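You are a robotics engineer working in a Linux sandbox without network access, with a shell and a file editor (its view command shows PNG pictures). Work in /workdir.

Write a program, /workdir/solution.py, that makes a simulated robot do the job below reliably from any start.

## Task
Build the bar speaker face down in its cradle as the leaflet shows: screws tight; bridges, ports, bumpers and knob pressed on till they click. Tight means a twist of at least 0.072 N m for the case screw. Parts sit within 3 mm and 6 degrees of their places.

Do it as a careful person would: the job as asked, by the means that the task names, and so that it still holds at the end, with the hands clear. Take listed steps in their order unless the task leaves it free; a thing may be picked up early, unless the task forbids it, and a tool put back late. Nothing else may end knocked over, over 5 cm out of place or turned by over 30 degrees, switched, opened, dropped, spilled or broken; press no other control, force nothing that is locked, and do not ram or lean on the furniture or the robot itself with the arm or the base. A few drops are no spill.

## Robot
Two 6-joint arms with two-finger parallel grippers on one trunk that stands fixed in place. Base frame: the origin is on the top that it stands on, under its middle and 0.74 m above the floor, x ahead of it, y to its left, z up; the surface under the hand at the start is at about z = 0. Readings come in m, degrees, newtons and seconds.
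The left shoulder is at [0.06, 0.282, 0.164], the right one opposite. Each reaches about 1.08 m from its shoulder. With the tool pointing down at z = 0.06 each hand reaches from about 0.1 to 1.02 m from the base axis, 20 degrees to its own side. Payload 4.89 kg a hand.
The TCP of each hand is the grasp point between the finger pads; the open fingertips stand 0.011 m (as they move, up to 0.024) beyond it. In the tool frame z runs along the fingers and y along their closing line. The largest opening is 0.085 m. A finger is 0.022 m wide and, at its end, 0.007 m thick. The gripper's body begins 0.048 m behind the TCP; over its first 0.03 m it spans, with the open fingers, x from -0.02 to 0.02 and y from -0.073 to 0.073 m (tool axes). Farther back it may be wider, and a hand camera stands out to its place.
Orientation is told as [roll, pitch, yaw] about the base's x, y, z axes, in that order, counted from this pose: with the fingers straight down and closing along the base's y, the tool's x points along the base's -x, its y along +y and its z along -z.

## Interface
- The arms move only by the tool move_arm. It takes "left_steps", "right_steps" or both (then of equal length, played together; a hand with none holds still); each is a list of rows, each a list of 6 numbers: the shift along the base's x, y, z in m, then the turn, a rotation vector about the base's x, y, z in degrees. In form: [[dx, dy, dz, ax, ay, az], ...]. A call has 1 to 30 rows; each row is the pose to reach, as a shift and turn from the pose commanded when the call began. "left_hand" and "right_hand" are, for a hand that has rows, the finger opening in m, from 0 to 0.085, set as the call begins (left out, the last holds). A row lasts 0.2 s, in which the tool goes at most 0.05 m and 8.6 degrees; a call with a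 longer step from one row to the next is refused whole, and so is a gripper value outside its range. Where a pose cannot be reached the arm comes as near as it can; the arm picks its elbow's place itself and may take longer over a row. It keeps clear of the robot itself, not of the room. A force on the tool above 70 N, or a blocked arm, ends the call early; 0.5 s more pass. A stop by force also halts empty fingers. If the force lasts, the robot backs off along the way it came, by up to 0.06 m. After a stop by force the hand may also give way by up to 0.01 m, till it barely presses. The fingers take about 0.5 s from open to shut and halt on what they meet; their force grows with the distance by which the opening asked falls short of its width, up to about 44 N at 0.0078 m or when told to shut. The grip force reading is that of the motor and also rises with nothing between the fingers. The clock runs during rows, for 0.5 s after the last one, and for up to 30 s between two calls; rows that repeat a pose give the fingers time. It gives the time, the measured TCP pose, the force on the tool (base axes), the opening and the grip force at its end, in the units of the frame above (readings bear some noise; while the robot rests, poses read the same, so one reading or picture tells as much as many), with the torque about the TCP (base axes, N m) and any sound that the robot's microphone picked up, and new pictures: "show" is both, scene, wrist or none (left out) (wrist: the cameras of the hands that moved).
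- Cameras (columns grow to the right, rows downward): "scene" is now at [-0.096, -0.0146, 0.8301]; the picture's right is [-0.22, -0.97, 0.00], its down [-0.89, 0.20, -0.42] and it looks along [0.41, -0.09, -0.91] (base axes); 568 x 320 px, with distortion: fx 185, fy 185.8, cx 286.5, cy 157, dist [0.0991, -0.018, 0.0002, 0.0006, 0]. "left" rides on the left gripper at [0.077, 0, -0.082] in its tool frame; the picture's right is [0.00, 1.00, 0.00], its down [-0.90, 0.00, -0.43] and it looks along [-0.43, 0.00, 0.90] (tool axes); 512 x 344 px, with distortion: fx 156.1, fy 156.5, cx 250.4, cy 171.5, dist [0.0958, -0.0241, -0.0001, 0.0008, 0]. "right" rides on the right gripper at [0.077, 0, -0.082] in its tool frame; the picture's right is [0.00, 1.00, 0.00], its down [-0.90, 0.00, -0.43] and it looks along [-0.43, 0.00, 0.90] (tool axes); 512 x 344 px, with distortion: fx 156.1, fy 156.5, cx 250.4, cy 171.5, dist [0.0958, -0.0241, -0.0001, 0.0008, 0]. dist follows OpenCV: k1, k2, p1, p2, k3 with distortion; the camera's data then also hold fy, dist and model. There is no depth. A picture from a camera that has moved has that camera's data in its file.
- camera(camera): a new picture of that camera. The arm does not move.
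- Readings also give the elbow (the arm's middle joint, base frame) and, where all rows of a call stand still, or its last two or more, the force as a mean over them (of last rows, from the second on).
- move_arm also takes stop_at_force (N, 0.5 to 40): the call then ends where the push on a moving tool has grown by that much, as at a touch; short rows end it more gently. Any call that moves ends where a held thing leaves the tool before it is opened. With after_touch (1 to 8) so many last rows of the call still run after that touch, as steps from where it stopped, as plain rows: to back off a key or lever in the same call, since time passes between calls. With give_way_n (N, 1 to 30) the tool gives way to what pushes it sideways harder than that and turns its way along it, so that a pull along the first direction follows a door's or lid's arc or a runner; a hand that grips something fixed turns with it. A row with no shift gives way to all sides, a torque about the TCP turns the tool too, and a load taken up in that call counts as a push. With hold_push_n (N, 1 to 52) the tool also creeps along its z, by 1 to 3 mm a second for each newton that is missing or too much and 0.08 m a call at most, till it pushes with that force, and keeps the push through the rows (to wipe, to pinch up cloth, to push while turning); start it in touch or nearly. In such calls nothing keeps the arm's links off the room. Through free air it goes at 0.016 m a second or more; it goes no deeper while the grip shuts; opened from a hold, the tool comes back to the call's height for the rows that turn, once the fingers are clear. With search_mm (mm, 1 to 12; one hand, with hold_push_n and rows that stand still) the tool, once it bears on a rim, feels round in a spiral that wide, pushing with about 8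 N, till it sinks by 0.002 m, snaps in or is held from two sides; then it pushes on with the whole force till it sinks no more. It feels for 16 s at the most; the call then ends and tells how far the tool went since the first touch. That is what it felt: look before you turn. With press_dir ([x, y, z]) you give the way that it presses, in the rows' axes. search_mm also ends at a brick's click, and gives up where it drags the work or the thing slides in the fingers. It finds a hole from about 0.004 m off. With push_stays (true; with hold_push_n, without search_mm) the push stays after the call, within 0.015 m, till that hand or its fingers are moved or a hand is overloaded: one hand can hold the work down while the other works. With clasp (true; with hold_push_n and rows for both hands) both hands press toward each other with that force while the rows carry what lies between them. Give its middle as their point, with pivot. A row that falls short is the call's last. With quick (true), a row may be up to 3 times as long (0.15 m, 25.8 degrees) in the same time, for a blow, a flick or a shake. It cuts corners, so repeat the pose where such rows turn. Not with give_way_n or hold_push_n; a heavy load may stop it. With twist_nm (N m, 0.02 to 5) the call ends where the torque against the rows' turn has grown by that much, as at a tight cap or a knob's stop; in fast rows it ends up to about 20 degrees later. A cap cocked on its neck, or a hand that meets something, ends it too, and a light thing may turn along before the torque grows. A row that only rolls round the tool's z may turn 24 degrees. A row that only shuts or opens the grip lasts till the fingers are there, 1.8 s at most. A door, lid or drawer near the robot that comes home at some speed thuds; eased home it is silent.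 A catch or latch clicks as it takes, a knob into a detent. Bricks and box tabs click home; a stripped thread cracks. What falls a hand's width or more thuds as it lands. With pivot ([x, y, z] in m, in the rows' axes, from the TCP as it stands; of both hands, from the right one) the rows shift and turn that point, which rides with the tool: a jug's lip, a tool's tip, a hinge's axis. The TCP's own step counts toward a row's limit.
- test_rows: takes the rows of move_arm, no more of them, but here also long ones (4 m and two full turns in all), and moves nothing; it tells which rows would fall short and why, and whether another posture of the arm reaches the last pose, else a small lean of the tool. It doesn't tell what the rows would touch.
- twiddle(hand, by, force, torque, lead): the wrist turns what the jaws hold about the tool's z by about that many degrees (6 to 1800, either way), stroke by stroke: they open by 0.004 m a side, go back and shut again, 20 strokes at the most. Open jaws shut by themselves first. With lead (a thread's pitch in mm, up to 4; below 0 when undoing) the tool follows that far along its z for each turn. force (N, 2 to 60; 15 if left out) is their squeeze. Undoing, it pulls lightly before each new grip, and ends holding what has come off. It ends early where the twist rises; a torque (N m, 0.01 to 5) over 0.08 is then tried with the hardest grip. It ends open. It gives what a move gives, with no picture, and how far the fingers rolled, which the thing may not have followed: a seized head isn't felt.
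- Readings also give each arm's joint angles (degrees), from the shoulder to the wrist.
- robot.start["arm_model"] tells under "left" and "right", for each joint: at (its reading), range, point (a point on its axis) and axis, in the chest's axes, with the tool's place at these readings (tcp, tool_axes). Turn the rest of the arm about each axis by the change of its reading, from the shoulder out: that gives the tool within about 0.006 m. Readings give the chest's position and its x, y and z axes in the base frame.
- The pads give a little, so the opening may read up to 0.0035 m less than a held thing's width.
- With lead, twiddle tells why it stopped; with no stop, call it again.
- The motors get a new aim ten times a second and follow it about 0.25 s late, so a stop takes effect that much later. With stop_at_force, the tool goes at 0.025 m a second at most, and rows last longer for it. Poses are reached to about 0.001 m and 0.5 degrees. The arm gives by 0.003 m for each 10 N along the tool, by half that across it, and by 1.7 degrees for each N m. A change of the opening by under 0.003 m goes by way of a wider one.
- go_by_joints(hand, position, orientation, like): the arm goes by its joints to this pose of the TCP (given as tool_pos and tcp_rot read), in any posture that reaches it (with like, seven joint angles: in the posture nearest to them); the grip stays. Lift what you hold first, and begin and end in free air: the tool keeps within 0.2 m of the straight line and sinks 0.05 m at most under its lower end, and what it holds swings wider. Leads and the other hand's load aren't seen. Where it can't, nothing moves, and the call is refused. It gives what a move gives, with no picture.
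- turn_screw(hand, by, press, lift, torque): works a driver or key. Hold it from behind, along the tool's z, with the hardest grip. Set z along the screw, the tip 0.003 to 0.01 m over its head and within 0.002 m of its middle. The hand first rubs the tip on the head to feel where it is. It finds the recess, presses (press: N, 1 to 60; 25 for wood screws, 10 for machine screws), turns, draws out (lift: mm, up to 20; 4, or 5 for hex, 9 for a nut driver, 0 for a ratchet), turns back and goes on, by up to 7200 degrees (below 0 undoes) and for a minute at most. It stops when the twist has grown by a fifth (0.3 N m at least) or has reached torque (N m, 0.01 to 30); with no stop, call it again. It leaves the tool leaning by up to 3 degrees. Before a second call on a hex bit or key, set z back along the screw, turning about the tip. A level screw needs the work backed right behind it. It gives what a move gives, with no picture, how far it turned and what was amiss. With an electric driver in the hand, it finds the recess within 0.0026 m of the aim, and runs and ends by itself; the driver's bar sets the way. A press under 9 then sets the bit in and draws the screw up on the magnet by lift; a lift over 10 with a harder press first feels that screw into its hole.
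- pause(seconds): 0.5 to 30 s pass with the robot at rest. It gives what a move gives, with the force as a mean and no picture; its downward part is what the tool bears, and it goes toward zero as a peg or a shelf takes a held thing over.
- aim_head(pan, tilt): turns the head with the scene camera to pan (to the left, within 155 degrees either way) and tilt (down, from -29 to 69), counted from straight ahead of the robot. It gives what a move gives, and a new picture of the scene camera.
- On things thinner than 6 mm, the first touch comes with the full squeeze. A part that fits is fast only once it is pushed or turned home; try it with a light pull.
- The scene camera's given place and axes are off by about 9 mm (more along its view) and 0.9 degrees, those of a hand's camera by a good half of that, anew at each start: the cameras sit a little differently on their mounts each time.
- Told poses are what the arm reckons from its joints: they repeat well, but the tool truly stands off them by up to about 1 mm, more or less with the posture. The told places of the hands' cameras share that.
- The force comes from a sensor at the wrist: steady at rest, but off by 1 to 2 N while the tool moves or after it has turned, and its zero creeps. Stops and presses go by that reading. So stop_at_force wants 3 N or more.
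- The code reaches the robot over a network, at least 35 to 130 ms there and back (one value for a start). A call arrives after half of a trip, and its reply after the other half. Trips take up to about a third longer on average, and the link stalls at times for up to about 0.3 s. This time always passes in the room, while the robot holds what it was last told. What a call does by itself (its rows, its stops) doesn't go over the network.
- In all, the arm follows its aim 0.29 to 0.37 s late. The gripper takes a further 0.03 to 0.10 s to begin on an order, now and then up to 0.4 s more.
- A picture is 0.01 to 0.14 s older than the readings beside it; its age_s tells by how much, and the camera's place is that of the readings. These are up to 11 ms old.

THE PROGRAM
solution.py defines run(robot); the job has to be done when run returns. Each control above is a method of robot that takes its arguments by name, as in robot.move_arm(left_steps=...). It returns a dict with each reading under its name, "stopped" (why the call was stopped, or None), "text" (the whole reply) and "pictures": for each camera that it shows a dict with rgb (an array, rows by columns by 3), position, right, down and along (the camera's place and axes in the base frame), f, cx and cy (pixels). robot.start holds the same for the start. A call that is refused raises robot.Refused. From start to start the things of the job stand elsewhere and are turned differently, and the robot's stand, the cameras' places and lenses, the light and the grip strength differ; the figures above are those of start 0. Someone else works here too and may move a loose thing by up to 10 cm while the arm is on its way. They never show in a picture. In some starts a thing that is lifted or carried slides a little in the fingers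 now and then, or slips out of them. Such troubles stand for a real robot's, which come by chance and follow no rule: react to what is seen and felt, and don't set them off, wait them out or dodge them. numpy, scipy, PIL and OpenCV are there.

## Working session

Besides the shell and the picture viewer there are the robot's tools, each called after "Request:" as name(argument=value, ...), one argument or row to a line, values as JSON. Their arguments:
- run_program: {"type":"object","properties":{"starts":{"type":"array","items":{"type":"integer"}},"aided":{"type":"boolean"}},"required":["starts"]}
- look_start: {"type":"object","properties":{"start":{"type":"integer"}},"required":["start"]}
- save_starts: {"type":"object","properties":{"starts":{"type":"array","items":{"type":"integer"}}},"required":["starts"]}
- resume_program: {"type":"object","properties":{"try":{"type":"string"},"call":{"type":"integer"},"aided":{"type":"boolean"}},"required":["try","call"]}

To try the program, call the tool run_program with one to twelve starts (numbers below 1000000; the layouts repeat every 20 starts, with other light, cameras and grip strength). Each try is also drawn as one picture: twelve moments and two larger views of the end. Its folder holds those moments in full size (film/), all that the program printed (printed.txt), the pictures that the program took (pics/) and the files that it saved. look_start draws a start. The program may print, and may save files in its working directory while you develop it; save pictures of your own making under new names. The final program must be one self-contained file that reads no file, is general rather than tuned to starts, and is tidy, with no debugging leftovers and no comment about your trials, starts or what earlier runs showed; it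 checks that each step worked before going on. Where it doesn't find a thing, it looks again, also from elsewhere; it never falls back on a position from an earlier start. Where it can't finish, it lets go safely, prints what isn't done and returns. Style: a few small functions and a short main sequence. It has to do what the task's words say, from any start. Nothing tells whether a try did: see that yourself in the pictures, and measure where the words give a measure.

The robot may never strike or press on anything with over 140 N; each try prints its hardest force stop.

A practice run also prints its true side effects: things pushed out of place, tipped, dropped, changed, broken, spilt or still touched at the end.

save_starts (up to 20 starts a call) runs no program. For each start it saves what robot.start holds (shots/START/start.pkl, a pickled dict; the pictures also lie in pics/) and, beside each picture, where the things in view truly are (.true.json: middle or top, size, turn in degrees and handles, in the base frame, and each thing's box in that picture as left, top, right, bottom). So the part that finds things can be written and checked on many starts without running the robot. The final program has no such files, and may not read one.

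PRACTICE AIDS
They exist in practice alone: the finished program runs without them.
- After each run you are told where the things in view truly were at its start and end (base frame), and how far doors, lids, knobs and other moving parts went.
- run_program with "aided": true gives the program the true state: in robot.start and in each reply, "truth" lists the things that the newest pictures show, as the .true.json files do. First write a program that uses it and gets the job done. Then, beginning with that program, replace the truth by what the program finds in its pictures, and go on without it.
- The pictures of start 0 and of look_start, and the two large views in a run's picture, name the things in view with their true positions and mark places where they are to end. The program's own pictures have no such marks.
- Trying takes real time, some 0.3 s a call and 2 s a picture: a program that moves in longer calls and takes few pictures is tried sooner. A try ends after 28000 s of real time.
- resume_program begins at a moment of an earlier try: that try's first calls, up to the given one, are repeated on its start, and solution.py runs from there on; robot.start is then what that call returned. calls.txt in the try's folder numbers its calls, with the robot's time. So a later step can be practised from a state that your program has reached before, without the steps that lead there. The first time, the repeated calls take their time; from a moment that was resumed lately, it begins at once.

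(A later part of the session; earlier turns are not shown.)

Request:
run_program(
  starts=[255,256,257,258,259],
)

```text
start 255: the program ran to its end; ended at 1564 s after 883 calls; force stops 0; side effects: none; picture: runs/048_start255/film.png
truly, at the start (base frame, m): front housing middle [0.447, -0.005, 0.022], turned -89.0 degrees; steel mesh disc middle [0.259, 0.235, 0.003], turned 89.0 degrees; steel mesh disc middle [0.22, 0.337, 0.003], turned -30.0 degrees; bar driver middle [0.502, 0.451, 0.012], turned -161.0 degrees; blue cell pack middle [0.333, 0.273, 0.01], turned 97.0 degrees; sound board middle [0.39, 0.46, 0.024], turned 120.0 degrees; rear shell middle [0.37, -0.32, 0.019], turned 0.0 degrees; driver bridge middle [0.176, 0.074, 0.004], turned -118.0 degrees; driver bridge middle [0.477, 0.234, 0.004], turned 172.0 degrees; case screw middle [0.376, -0.398, 0.01], turned 97.0 degrees; bass port middle [0.388, 0.215, 0.011], turned 7.0 degrees; rubber bumper middle [0.357, 0.378, 0.006], turned -45.0 degrees; bass port middle [0.3, 0.441, 0.011], turned -45.0 degrees; rubber bumper middle [0.426, 0.356, 0.006], turned 138.0 degrees; leaflet middle [0.613, -0.047, 0.133], turned -92.0 degrees
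truly, at the end (base frame, m): front housing middle [0.29, -0.03, 0.034], turned -90.0 degrees; sound board middle [0.29, -0.069, 0.045], turned -90.0 degrees; rear shell middle [0.291, -0.03, 0.055], turned -90.0 degrees; case screw middle [0.326, 0.13, 0.052], turned 77.0 degrees; case screw middle [0.254, -0.19, 0.052], turned 33.0 degrees; bass port middle [0.316, 0.048, 0.055], turned 11.0 degrees; rubber bumper middle [0.292, 0.092, 0.064], turned -96.0 degrees; bass port middle [0.316, -0.108, 0.055], turned -67.0 degrees; rubber bumper middle [0.29, -0.152, 0.064], turned 76.0 degrees; ribbed knob middle [0.278, -0.078, 0.067], turned -135.0 degrees; medium coil middle [0.28, -0.925, 0.011], turned -90.0 degrees; large coil middle [0.28, -1.0, 0.014], turned -90.0 degrees
A screw is down and withstands 0.18 N m.
A screw is down and withstands 0.14 N m.
A screw is down and withstands 0.13 N m.
A screw is down and withstands 0.18 N m.
The speaker is built.

start 256: the program ran to its end; ended at 1804 s after 1045 calls; force stops 0; side effects: none; picture: runs/048_start256/film.png
truly, at the start (base frame, m): front housing middle [0.444, 0.004, 0.022], turned -88.0 degrees; steel mesh disc middle [0.252, 0.521, 0.003], turned 172.0 degrees; bar driver middle [0.288, 0.44, 0.012], turned -1.0 degrees; steel mesh disc middle [-0.004, 0.164, 0.003], turned 10.0 degrees; bar driver middle [0.232, 0.318, 0.012], turned 3.0 degrees; blue cell pack middle [0.433, 0.431, 0.01], turned -67.0 degrees; sound board middle [0.095, 0.141, 0.024], turned 112.0 degrees; rear shell middle [0.4, -0.275, 0.019], turned -1.0 degrees; driver bridge middle [0.612, 0.322, 0.004], turned -39.0 degrees; driver bridge middle [0.498, 0.338, 0.004], turned 13.0 degrees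; case screw middle [0.389, -0.512, 0.01], turned 104.0 degrees; bass port middle [0.219, 0.415, 0.011], turned -126.0 degrees; bass port middle [0.013, 0.296, 0.011], turned -98.0 degrees; rubber bumper middle [0.356, 0.292, 0.006], turned 113.0 degrees; ribbed knob middle [0.43, 0.525, 0.008], turned -101.0 degrees; leaflet middle [0.615, 0.024, 0.133], turned -90.0 degrees
truly, at the end (base frame, m): front housing middle [0.291, 0.019, 0.034], turned -90.0 degrees; sound board middle [0.291, -0.02, 0.045], turned -90.0 degrees; rear shell middle [0.291, 0.019, 0.055], turned -90.0 degrees; case screw middle [0.256, -0.141, 0.052], turned -6.0 degrees; case screw middle [0.326, 0.179, 0.052], turned -4.0 degrees; bass port middle [0.316, 0.097, 0.055], turned 45.0 degrees; rubber bumper middle [0.291, 0.141, 0.064], turned 7.0 degrees; bass port middle [0.316, -0.059, 0.055], turned -56.0 degrees; rubber bumper middle [0.291, -0.103, 0.064], turned 61.0 degrees; ribbed knob middle [0.279, -0.03, 0.067], turned 174.0 degrees; medium coil middle [0.28, -0.875, 0.011], turned -90.0 degrees; large coil middle [0.28, -0.95, 0.014], turned -90.0 degrees
A screw is down and withstands 0.14 N m.
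A screw is down and withstands 0.11 N m.
A screw is down and withstands 0.14 N m.
A screw is down and withstands 0.18 N m.
The speaker is built.

start 257: the program ran to its end; ended at 1505 s after 872 calls; force stops 0; side effects: none; picture: runs/048_start257/film.png
truly, at the start (base frame, m): front housing middle [0.443, 0.029, 0.022], turned -92.0 degrees; steel mesh disc middle [0.088, 0.101, 0.003], turned 142.0 degrees; bar driver middle [0.388, 0.267, 0.012], turned -84.0 degrees; steel mesh disc middle [0.19, 0.428, 0.003], turned 163.0 degrees; bar driver middle [0.417, 0.346, 0.012], turned -180.0 degrees; blue cell pack middle [0.137, 0.299, 0.01], turned 6.0 degrees; sound board middle [0.352, 0.427, 0.024], turned -24.0 degrees; rear shell middle [0.399, -0.277, 0.019], turned -2.0 degrees; driver bridge middle [0.506, 0.275, 0.004], turned 26.0 degrees; driver bridge middle [0.542, 0.401, 0.004], turned 88.0 degrees; case screw middle [0.377, -0.186, 0.01], turned -21.0 degrees; rubber bumper middle [0.172, 0.142, 0.006], turned -170.0 degrees; bass port middle [0.266, 0.443, 0.011], turned 174.0 degrees; rubber bumper middle [0.633, 0.265, 0.006], turned -2.0 degrees; ribbed knob middle [0.471, 0.453, 0.008], turned -73.0 degrees; leaflet middle [0.621, 0.015, 0.133], turned -92.0 degrees
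truly, at the end (base frame, m): front housing middle [0.29, 0.019, 0.034], turned -90.0 degrees; sound board middle [0.29, -0.019, 0.045], turned -91.0 degrees; rear shell middle [0.291, 0.018, 0.055], turned -90.0 degrees; case screw middle [0.326, 0.179, 0.052], turned -94.0 degrees; case screw middle [0.254, -0.141, 0.052], turned 10.0 degrees; bass port middle [0.317, 0.096, 0.055], turned -97.0 degrees; rubber bumper middle [0.292, 0.14, 0.064], turned 167.0 degrees; bass port middle [0.316, -0.06, 0.055], turned 168.0 degrees; rubber bumper middle [0.291, -0.104, 0.064], turned 55.0 degrees; ribbed knob middle [0.278, -0.029, 0.067], turned -148.0 degrees; medium coil middle [0.28, -0.875, 0.011], turned -90.0 degrees; large coil middle [0.28, -0.95, 0.014], turned -90.0 degrees
A screw is down and withstands 0.13 N m.
A screw is down and withstands 0.18 N m.
A screw is down and withstands 0.18 N m.
A screw is down and withstands 0.18 N m.
The speaker is built.

start 258: the program ran to its end; ended at 2955 s after 1798 calls; force stops 0; side effects: none; picture: runs/048_start258/film.png
truly, at the start (base frame, m): front housing middle [0.436, -0.088, 0.022], turned -91.0 degrees; steel mesh disc middle [0.094, 0.149, 0.003], turned 112.0 degrees; bar driver middle [0.15, 0.016, 0.012], turned 10.0 degrees; steel mesh disc middle [0.109, 0.237, 0.003], turned -89.0 degrees; blue cell pack middle [0.389, 0.389, 0.01], turned -107.0 degrees; sound board middle [0.41, 0.251, 0.024], turned -72.0 degrees; rear shell middle [0.369, -0.374, 0.019], turned 7.0 degrees; driver bridge middle [0.314, 0.223, 0.004], turned -60.0 degrees; driver bridge middle [0.567, 0.252, 0.004], turned -22.0 degrees; bass port middle [0.652, 0.243, 0.011], turned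 32.0 degrees; rubber bumper middle [0.476, 0.221, 0.006], turned 50.0 degrees; ribbed knob middle [0.424, 0.153, 0.008], turned -76.0 degrees; leaflet middle [0.618, -0.052, 0.133], turned -88.0 degrees
truly, at the end (base frame, m): front housing middle [0.29, -0.081, 0.034], turned -90.0 degrees; rear shell middle [0.29, -0.08, 0.055], turned -91.0 degrees; bass port middle [0.316, -0.003, 0.055], turned -78.0 degrees; rubber bumper middle [0.289, -0.202, 0.064], turned 15.0 degrees; bass port middle [0.652, 0.243, 0.011], turned 32.0 degrees; rubber bumper middle [0.292, 0.042, 0.064], turned 15.0 degrees; ribbed knob middle [0.424, 0.153, 0.008], turned -76.0 degrees; medium coil middle [0.28, -0.975, 0.011], turned -90.0 degrees
A screw is down and withstands 0.18 N m.
A screw is down and withstands 0.10 N m.
A screw is down and withstands 0.11 N m.
A screw is down and withstands 0.18 N m.
Stopped because no port was found. Not done: port, knob.

start 259: the program ran to its end; ended at 1545 s after 877 calls; force stops 0; side effects: none; picture: runs/048_start259/film.png
truly, at the start (base frame, m): front housing middle [0.427, 0.061, 0.022], turned -88.0 degrees; steel mesh disc middle [0.424, 0.549, 0.003], turned 151.0 degrees; bar driver middle [0.191, 0.482, 0.012], turned -152.0 degrees; steel mesh disc middle [0.239, 0.374, 0.003], turned 95.0 degrees; bar driver middle [0.123, 0.114, 0.012], turned -93.0 degrees; blue cell pack middle [0.407, 0.292, 0.01], turned -93.0 degrees; sound board middle [0.153, 0.283, 0.024], turned 133.0 degrees; rear shell middle [0.371, -0.296, 0.019], turned 0.0 degrees; driver bridge middle [0.577, 0.359, 0.004], turned 174.0 degrees; driver bridge middle [0.531, 0.424, 0.004], turned 153.0 degrees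; case screw middle [0.461, -0.434, 0.01], turned -95.0 degrees; case screw middle [0.198, -0.151, 0.01], turned -140.0 degrees; case screw middle [0.361, -0.226, 0.01], turned 19.0 degrees; bass port middle [0.504, 0.283, 0.011], turned -140.0 degrees; rubber bumper middle [0.045, 0.31, 0.006], turned 49.0 degrees; bass port middle [0.29, 0.44, 0.011], turned -17.0 degrees
truly, at the end (base frame, m): front housing middle [0.291, 0.021, 0.034], turned -90.0 degrees; sound board middle [0.292, -0.017, 0.045], turned -90.0 degrees; rear shell middle [0.292, 0.021, 0.055], turned -90.0 degrees; case screw middle [0.256, -0.139, 0.052], turned -62.0 degrees; case screw middle [0.326, 0.181, 0.052], turned 149.0 degrees; bass port middle [0.316, 0.099, 0.055], turned -104.0 degrees; rubber bumper middle [0.292, -0.101, 0.064], turned -136.0 degrees; bass port middle [0.317, -0.057, 0.055], turned -23.0 degrees; rubber bumper middle [0.291, 0.143, 0.064], turned 77.0 degrees; ribbed knob middle [0.28, -0.027, 0.067], turned 133.0 degrees; medium coil middle [0.28, -0.875, 0.011], turned -90.0 degrees; large coil middle [0.28, -0.95, 0.014], turned -90.0 degrees
A screw is down and withstands 0.11 N m.
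A screw is down and withstands 0.14 N m.
A screw is down and withstands 0.14 N m.
A screw is down and withstands 0.12 N m.
The speaker is built.
```

```bash
cd /workdir; md5sum solution.py dev/final_v1.py; ls; ls runs | tail -5; ls runs/048* | head -40
```

```text
e3fe1f82e7b61e7de4cb110edd1c022c  solution.py
e3fe1f82e7b61e7de4cb110edd1c022c  dev/final_v1.py
build.sh
dev
pics
runs
shots
solution.py
src
start0
tools
v
048_start255
048_start256
048_start257
048_start258
048_start259
runs/048_start255:
calls.txt
film
film.png
pics
printed.txt
solution.py

runs/048_start256:
calls.txt
film
film.png
pics
printed.txt
solution.py

runs/048_start257:
calls.txt
film
film.png
pics
printed.txt
solution.py

runs/048_start258:
calls.txt
film
film.png
pics
printed.txt
solution.py

runs/048_start259:
calls.txt
film
film.png
pics
printed.txt
solution.py
```

```bash
cd /workdir; cat tools/inner.py; cat tools/picks.py; cat tools/seq.py; cat tools/ends.py
```

```text
"""inner.py run : the open housing as the last picture before the shell shows it"""
from d import *
import json
def pic(f):
    j=json.load(open(f[:-4]+'.json')); j['rgb']=cv2.imread(f)[...,::-1]
    j.setdefault('f',j.get('fx'))
    P=np.eye(4); P[:3,:3]=np.array([j['right'],j['down'],j['along']]).T; P[:3,3]=np.array(j['position'])*1000
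    v=View(j,CAMERA,P@inverse(CAMERA),85); v.name=os.path.basename(f)[:-4]; return v
def pics(r): return [pic(f) for f in sorted(glob.glob(r+'/pics/*t.png'),key=lambda f:int(os.path.basename(f).split('_')[0]))][2:]
if __name__=='__main__':
  ims=[];lab=[]
  for r in sorted(glob.glob('/workdir/runs/%s_start*'%sys.argv[1])):
    vs=pics(r); c=fit_level(CRADLE,find_cradle(vs[:1]),vs[:3],(12,8,5,3)).pose; c=frame(*c[:2,3],yaw=-90)
    g=np.stack(np.meshgrid(np.arange(-200,200,0.66),np.arange(75,-75,-0.66),[33.]),-1)[:,:,0]
    seat=apply(c,[(x,y,33) for x in range(-55,-4,5) for y in range(-14,15,4)])
    sc=[np.mean(v.under(v.colours,seat)==BLUE)*v.eye[2]/np.linalg.norm(v.eye-seat.mean(0))**2 for v in vs]; v=vs[int(np.argmax(sc))]
    ims.append(sample(v.rgb,v.project(apply(c,g)))); lab.append(r.split('start')[-1]+' '+v.name)
  print(lab); mont(ims,2,'a',lab,gam=0.8)
"""picks.py run : the last close-up before each grip, and where the program looked around"""
from inner import *
rows=[];N=int(sys.argv[2]) if len(sys.argv)>2 else 15
A=[];B=[];LA=[];LB=[]
for r in sorted(glob.glob('/workdir/runs/%s_start*'%sys.argv[1])):
    calls=[l.split()[3] for l in open(r+'/calls.txt')]; s=''.join({'camera':'c','move_arm':'m','test_rows':'t'}.get(c,'?') for c in calls)
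    vs=pics(r); cs=[i for i,c in enumerate(s) if c=='c']; assert len(cs)==len(vs),(len(cs),len(vs))
    first=None; ims=[];lab=[];ev=[]
    for k,(i,v) in enumerate(zip(cs,vs)):
        pick=s[i-2:i+3]=='cmcmm' or re.search('cm{5,8}cmm$',s[:i+3]) is not None
        pick=pick and k>30
        if pick:
            first=first or k
            down=v.hand@frame(z=-18); p=down[:3,3]-(0,0,45)
            u=v.project(p).round().astype(int); R=50
            im=np.pad(v.rgb,((R,R),(R,R),(0,0)))[u[1]:u[1]+2*R,u[0]:u[0]+2*R][::-1,::-1]
            ims.append(cv2.resize(im,(88,88),interpolation=cv2.INTER_AREA)); lab.append('%s'%(len(ims) if len(ims)>1 else r[-3:])); ev.append('P%d'%len(ims))
        elif first: ev.append('.' if s[i+1:i+3]=='mc' or re.match('cm{5,8}cmm',s[i:]) else 'h' if s[i+1:i+4]=='mmm' else 'L')
    print(r[-3:],re.sub(r'L{3,}',lambda m:'[%dL]'%len(m.group()),''.join(ev).replace('.P',' ')))
    z=[np.zeros((88,88,3))]*40
    A+=(ims+z)[:N]; LA+=(lab+['']*40)[:N]; B+=(ims+z)[N:2*N]; LB+=(lab+['']*40)[N:2*N]
mont(A,N,'a',LA,gam=0.8); mont(B,N,'b',LB,gam=0.8)
"""seq.py run start... : each grip with its place, and the calls that follow it"""
from inner import *
for st in sys.argv[2:]:
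    r='/workdir/runs/%s_start%s'%(sys.argv[1],st)
    L=[l.split() for l in open(r+'/calls.txt')]
    s=''.join({'camera':'c','move_arm':'m','test_rows':'t'}.get(l[3],'?') for l in L)
    vs=pics(r); cs=[i for i,c in enumerate(s) if c=='c']; n=0; out=[]
    for k,(i,v) in enumerate(zip(cs,vs)):
        if k>30 and (s[i-2:i+3]=='cmcmm' or re.search('cm{5,8}cmm$',s[:i+3])):
            n+=1; j=cs[k+1] if k+1<len(cs) else len(s)
            out.append('%d@%.0fs(%.0f,%.0f) %s'%(n,float(L[i][1]),*v.hand[:2,3],re.sub('m+',lambda m:str(len(m.group())),re.sub('t+','t',s[i+1:j]))))
    print(st,' | '.join(out)); print('   film',[f.split('_')[-1][:-4] for f in sorted(glob.glob(r+'/film/*.png'))])
from d import *
ims=[];lab=[]
for r in sorted(glob.glob('/workdir/runs/%s_start*'%sys.argv[1])):
    im=cv2.imread(sorted(glob.glob(r+'/film/*.png'))[-1])[...,::-1]; h,w=im.shape[:2]
    ims.append(cv2.resize(im[int(.08*h):int(.9*h),int(.2*w):int(.92*w)],(420,270),interpolation=cv2.INTER_AREA)); lab.append(r[-3:])
mont(ims,3,'ends',lab)
```

```bash
cd /workdir; cat runs/048_start258/printed.txt; ls runs/048_start258/film; wc -l solution.py; cat src/50_bench.py src/60_worker.py
```

```text
A screw is down and withstands 0.18 N m.
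A screw is down and withstands 0.10 N m.
A screw is down and withstands 0.11 N m.
A screw is down and withstands 0.18 N m.
Stopped because no port was found. Not done: port, knob.
00_0s.png
01_81s.png
02_139s.png
03_282s.png
04_546s.png
05_754s.png
06_1034s.png
07_1276s.png
08_1750s.png
09_2390s.png
10_2652s.png
11_2955s.png
1818 solution.py
# ---------------------------------------------------------------- the bench

class Bench:
    """What is known of the bench and of the things on it."""

    def __init__(self):
        self.built, self.loose, self.tall = [], [], []
        self.homes = {}         # where the front housing and the rear shell first lay
        self.wall = np.inf
        self.on_mat = None
        self.bare = np.zeros(BENCH.shape[:2], bool)

    def find_bounds(self, views):
        """The mat, the wall behind it and the leaflet on it."""
        bare, seen = chart(views, [MAT])
        mat = BENCH[cv2.morphologyEx(np.uint8(2 * bare > seen), cv2.MORPH_OPEN, np.ones((7, 7))) > 0]
        on_mat = np.all((BENCH >= mat.min(0)) & (BENCH <= mat.max(0)), -1)
        leaflet = find_leaflet(views, on_mat)
        if not leaflet:
            raise Trouble("the leaflet was not found")
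        self.tall, self.wall = [leaflet], mat[:, 0].max()
        self.on_mat = on_mat & (gap_to(self.tall, BENCH + (0, 0, 1)) > 0) & (distance(STAND, BENCH + (0, 0, 1)) > 10)

    @property
    def known(self):
        return self.tall + self.built + [t for t in self.loose if t.sure]

    def take_in(self, views, sure=False):
        """Notes the loose parts that the views show."""
        self.bare |= chart(views, [MAT])[0] > 0
        wanted = [kind for kind in HALVES if all(t.kind is not kind for t in self.built + self.loose)]
        free = self.on_mat & (gap_to([t for t in self.loose if t.kind is SHELL], BENCH + (0, 0, 1)) > 10)
        for half in find_halves(views, wanted, free):
            self.loose.append(half)
            self.homes.setdefault(half.kind, half.pose)
        large = self.tall + self.built + [t for t in self.loose if t.kind in HALVES]
        self.note(find_small_parts(views, large), sure)
        self.note(find_screws(views, large + [t for t in self.loose if t.kind in SMALL_PARTS]), sure)

    def note(self, found, sure):
        for new in found:
            old = [t for t in self.loose if apart(t.pose, new.pose) < 16]
            if self.on_mat[cell_of(new.pose)] and not any(t.sure and (t.kind is new.kind or tilt(t.pose) > 1) for t in old):
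                self.loose = [t for t in self.loose if t not in old] + [Thing(new.kind, new.pose, sure and new.sure)]

    def leads(self, kind, views, centre, radius):
        """Places in this circle where a part of this kind may have got to."""
        glimpsed = [t.middle for t in self.loose if t.kind is kind and not t.sure and np.linalg.norm(t.middle - centre) < radius]
        cells = self.on_mat & (self.bare | (gap_to(self.built + self.loose, BENCH + (0, 0, 1)) < 16))
        odd = odd_places(kind, views, self.known, cells & (np.linalg.norm(BENCH - centre, axis=-1) < radius), 5)
        places = glimpsed + [place for place in odd if all(np.linalg.norm(place - other) > 20 for other in glimpsed)]
        return sorted(places, key=lambda place: np.linalg.norm(place - centre))

    def identify(self, kind, place, views):
        """Notes how a new part lies, if close views of the place show one; tells whether it is of this kind."""
        cells, known = np.linalg.norm((BENCH - place)[..., :2], axis=-1) < kind.size / 2 + 20, self.known
        kinds = {kind, *(t.kind for t in self.loose if not t.sure and t.kind is not SCREW and gap_to([t], place) < 8)}
        self.loose = [t for t in self.loose if t.sure or t.kind is not kind or np.linalg.norm(t.middle - place) > 1]
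        if not views:
            return False
        spots = [place, *odd_places(kind, views, known, cells, 1)]
        best = max((s for spot, guess in itertools.product(spots, kinds) for s in sightings_at(spot, guess, views, known)),
                   key=lambda s: s.score)
        thing = Thing(best.kind, best.pose)
        log("identify", kind.name, "" if best.kind is kind else "AS " + best.kind.name, place.round(), len(views), "score %.2f" % best.score, thing.middle.round(1), "tilt %.0f" % tilt(best.pose))
        if best.score < 0 or gap_to(known, thing.middle) < 0:
            return False
        self.loose = [thing] + [t for t in self.loose if t.sure or gap_to([thing], t.middle) > 14]
        return best.kind is kind

    def obstacles(self, pose):
        """Points on all that stands near this place, known or not."""
        things = self.built + self.loose
        unknown = BENCH[self.on_mat & ~self.bare & (np.linalg.norm(BENCH - pose[:3, 3], axis=-1) < 140)]
        unknown = unknown[gap_to(things, unknown + (0, 0, 1)) > 16]
        points = np.vstack([apply(t.pose, t.kind.points) for t in things] + [unknown + (0, 0, z) for z in (10, 30)])
        return points[np.linalg.norm(points - pose[:3, 3], axis=1) < 200]

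    def room(self, points):
        """How far each of the points is from the wall and the leaflet."""
        return np.minimum(self.wall - points[:, 0], gap_to(self.tall, points))

    def free_places(self, near):
        """Places with bare mat all around, the roomy and near ones first."""
        free = self.on_mat & self.bare & (gap_to(self.loose + self.built[:1], BENCH + (0, 0, 1)) > 0)
        room = cv2.distanceTransform(np.uint8(free), cv2.DIST_L2, 5)[::6, ::6] * CELL_SIZE
        places, room = BENCH[::6, ::6][room > 40], room[room > 40]
        return places[np.argsort(np.linalg.norm(places - near, axis=1) - 8 * np.minimum(room, 65))]


# ---------------------------------------------------------------- getting about

ROOM, LEAST_ROOM = 12.0, 4.0
LOAD_LEEWAY = 3.0       # a held part may come so much closer to things than the hand
HOVER = 45.0
MOTOR_CAPS = 1.55       # how far they stand out of the wrist, in radii of its links
CLUTTER = 65.0          # about how high the things on the mat get

# Where the camera goes to look over the bench: distance and bearing from the arm's axis, height and pitch.
FIRST_SURVEY = [(300, -85, 260, 20), (290, -38, 260, 20), (290, 10, 260, 20), (290, 58, 260, 20),
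                (400, 25, 280, 0), (370, -5, 280, -5), (410, -32, 280, 0)]
CLOSER_SURVEY = [(400, -75, 220, 5), (220, -105, 220, 30), (220, -60, 220, 30), (220, -15, 220, 30), (220, 35, 220, 30),
                 (340, 40, 220, 10), (470, 15, 230, 5), (540, 0, 240, 5), (540, -16, 240, 5), (560, -30, 240, 5),
                 (400, -15, 220, 10), (480, -50, 230, 5)]

# The height of the TCP and the pitches of the hand, the best first, for looking at one place.
WIDELY, CLOSELY = (145, (25, 0, -25, 45)), (LOW, (-25, 0, 25, 45))


@dataclass
class Load:
    kind: Kind
    pose: np.ndarray        # in the hand's frame
    width: float
    origin: np.ndarray      # where it was picked up
    rest: Lie               # how it can be set down


class Worker:
    """The robot at the bench: one arm works while the other is parked."""

    def __init__(self, robot):
        readings = dict(robot.start)
        self.arms = [Arm(robot, side, readings) for side in ("right", "left")]
        self.arm = None
        self.load = None
        self.misses = []        # poses of the hand at which a grip has failed
        self.bench = Bench()

    def room(self, arm, pose, load=None):
        """How far the hand, its wrist and its load keep off the wall, the leaflet and the rest of the robot."""
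        limbs, other = arm.limbs(pose), self.arms[arm is self.arms[0]]
        wrist = np.vstack([limbs[4, 4:], *limbs[5:]])
        bulk = np.vstack([wrist, balls(apply(pose, hand_points(round(load.width) if load else 85)))])
        if load:
            bulk = np.vstack([bulk, balls(apply(pose @ load.pose, load.kind.points[::3]), -LOAD_LEEWAY)])
        fixed = np.minimum(self.bench.room(bulk[:, :3]) - MOTOR_CAPS * bulk[:, 3], distance(STAND + COLLARS, bulk[:, :3]) - bulk[:, 3])
        return min(fixed.min(), np.min(wrist[:, 2] - wrist[:, 3]) - CLUTTER,
                   gap_between(bulk, np.vstack([*limbs[:3], *other.parked_limbs])))

    def room_over(self, arm, pose, load=None):
        """The least room at this pose and on the way up from it; none if it is out of the arm's range."""
        if not arm.in_range(pose):
            return 0.0
        way_up = pose, above(pose, 20), above(pose, HOVER), at_height(above(pose, HOVER), TRAVEL)
        return min(self.room(arm, p, load) for p in way_up)

    def routes(self, arm, start, goal, load):
        """The ways with room to the goal: straight, along a lane in front of the leaflet, or high over everything."""
        out = above(start, HOVER) if reaches_under(start) else start
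        room = min(ROOM, *(self.room(arm, at_height(p, max(p[2, 3], LOW)), load) - 2 for p in (out, goal)))
        ways = [(TRAVEL, [])]
        for cradle, ahead in itertools.product(self.bench.built[:1], (0, 40, 80)):
            x, y = cradle.pose[:2, 3] + (ahead, 0)
            turn = [(x, y, start), (x, y, goal)]
            ways += [(TRAVEL, turn), (TRAVEL, [(x + 40, start[1, 3], start)] + turn)]
        ways += [(TRAVEL + 15, places) for _, places in ways] if load else [(LOW, [])]
        ways += [(HIGH, []), (HIGH, [(*arm.hub[:2, 3], pose) for pose in (start, goal)])]
        for room, (height, places) in itertools.product((room, room / 2), ways):
            up, over = (at_height(pose, max(pose[2, 3], height)) for pose in (out, goal))
            stops = [start, out, up, *(frame(x, y, height, yaw=angles(pose)[2]) for x, y, pose in places), over, goal]
            route = [pose for a, b in zip(stops, stops[1:]) if a is not b for pose in arm.way(a, b)]
            if all(pose[2, 3] < min(height, TRAVEL) - 1 or self.room(arm, pose, load) > room for pose in route):
                yield route

    def travel(self, goal, gap=None, then=()):
        """Goes to the goal if it and the poses after it can be reached; tells whether it did."""
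        arm = self.arm
        if arm.in_range(goal) and self.room(arm, goal, self.load) > LEAST_ROOM:
            for route in self.routes(arm, arm.pose, goal, self.load):
                if arm.can_follow(route, then):
                    clear = next((k for k, pose in enumerate([arm.pose] + route[:-1]) if pose[2, 3] > LOW - 5), 0)
                    if gap is not None and clear:       # low down the fingers would push against things
                        arm.follow(route[:clear])
                        route = route[clear - 1:]
                    arm.follow(route, gap, rest=1)
                    return True
        return False

    def use(self, arm):
        if arm is not self.arm:
            if self.arm:
                if not self.travel(self.arm.hub):
                    raise Trouble(f"the {self.arm.side} arm finds no way back")
                self.arm.move(self.arm.parked)
            self.arm = arm
            if arm:
                arm.move(arm.hub)

    def look_from(self, poses):
        return [self.arm.look() for pose in poses if self.room(self.arm, pose) > ROOM and self.travel(pose, 85)]

    def survey(self, stations):
        arm = self.arm
        return self.look_from(camera_at(*arm.around(radius, bearing), z, arm.sign * bearing, pitch)
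                              for radius, bearing, z, pitch in stations)

    def calibrate(self):
        """Finds the cradle, and how the camera really sits on the hand by looking at the cradle from all sides."""
        arm = self.arm
        views = self.look_from([camera_at(280, 0, 330, 0, 15)])
        cradle = find_cradle(views)
        x, y = cradle[:2, 3]
        ahead = self.look_from([camera_at(x - 10, y, 250, 0, -20)])
        near = x, y + arm.sign * 127
        heading = arm.heading(frame(*near))
        yaws = heading + np.clip(np.sort(wrap(np.arange(45, 360, 90) - heading)), -150, 150)
        views += self.look_from([frame(x, y - arm.sign * 100, TRAVEL, yaw=-arm.sign * 90)] + [frame(*near, 150, yaw=a) for a in yaws])
        for yaw in yaws[::-1]:
            arm.move(frame(*near, 75, yaw=yaw), rest=1)
            views.append(arm.look())

        def place(values):
            arm.mount = CAMERA @ frame(*values[:6])
            for view in views + ahead:
                view.pose = view.hand @ arm.mount
            return cradle @ frame(*values[6:8], yaw=values[8])

        found = fit(CRADLE, place, [6, 6, 6, 0.6, 0.6, 0.6, 10, 10, 2], views, (16, 12, 8, 5, 3, 1.5, 1.5))
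        log("calibrated", arm.side, found.values, found.support)
        if found.support < 0.6:
            raise Trouble("the cradle was not found")
        self.bench.built = self.bench.built or [Thing(CRADLE, turned(found.pose, 180 * (found.pose[0, 1] < 0)))]
        arm.offset = (self.bench.built[0].pose - found.pose)[:3, 3]
        return views[:1] + ahead

    def get_ready(self):
        for arm in self.arms:
            for pose in (at_height(arm.pose, HIGH), at_height(arm.hub, HIGH), arm.parked):
                arm.move(pose)
        views = []
        for arm in self.arms:
            self.use(arm)
            views += self.calibrate() + self.survey(FIRST_SURVEY)
        self.bench.find_bounds(views)
        self.bench.take_in(views, sure=True)
        if sum(t.kind is SCREW for t in self.bench.known) < len(SCREW_PLACES):      # later the work may hide one
            self.follow_leads(SCREW, views, self.bench.built[0].pose[:3, 3], 240)

    def stations(self, arm, place, height, pitches):
        """Poses of the hand from which its camera sees the place, one for each side that has room."""
        for bearing in range(0, 360, 45):
            for pitch, twist in itertools.product(pitches, (0, 45, -45, 90, -90, 135, -135)):
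                pose = frame(0, 0, height, 0, pitch, arm.heading(frame(*place)) + twist)
                x, y, z = (pose @ CAMERA)[:3, 3] - place
                pose = frame(*apply(frame(-x, -y, yaw=bearing), (z / 2, 0, 0))) @ pose
                right, down, depth = apply(inverse(pose @ CAMERA), place)
                if abs(right) < 0.8 * depth and -0.7 * depth < down < 0.05 * depth and self.room_over(arm, pose) > ROOM:
                    yield pose
                    break

    def views_of(self, place, way):
        choices = [(arm, list(self.stations(arm, place, *way))) for arm in self.arms]
        arm, poses = max(choices, key=lambda choice: min(len(choice[1]), 5) + 1.5 * (choice[0] is self.arm))
        self.use(arm)
        return self.look_from(poses[::1 + len(poses) // 6])

    def follow_leads(self, kind, views, centre, radius):
        """Looks closely at what in this circle may be a new part of this kind; tells whether there is one."""
        leads = self.bench.leads(kind, views, centre, radius)
        return any(self.bench.identify(kind, place, self.views_of(place, CLOSELY)) for place in leads)

    def look_for(self, kind, views, centre, radius):
        before = len(self.bench.known)
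        if views:
            self.bench.take_in(views)
        return len(self.bench.known) > before if kind in HALVES else self.follow_leads(kind, views, centre, radius)

    def look_around(self, kind, *places):
        """Looks for a part that has gone, around one place after the other."""
        return any(self.look_for(kind, self.views_of(place, WIDELY), place, 220) for place in np.multiply(places, (1, 1, 0)))

    def find(self, kind):
        """A loose part of this kind; looks over the bench again if none is known."""
        arms = sorted(self.arms, key=lambda arm: arm is not self.arm)
        surveys = [([], self.arm), *itertools.product((CLOSER_SURVEY, FIRST_SURVEY), arms)]
        while not (things := [t for t in self.bench.loose if t.kind is kind and t.sure]):
            if not surveys:
                raise Trouble(f"no {kind.name} was found")
            stations, arm = surveys.pop(0)
            log("survey for", kind.name, arm.side, len(stations))
            self.use(arm)
            self.look_for(kind, self.survey(stations), self.arm.pose[:3, 3], np.inf)
        return things[0]
```

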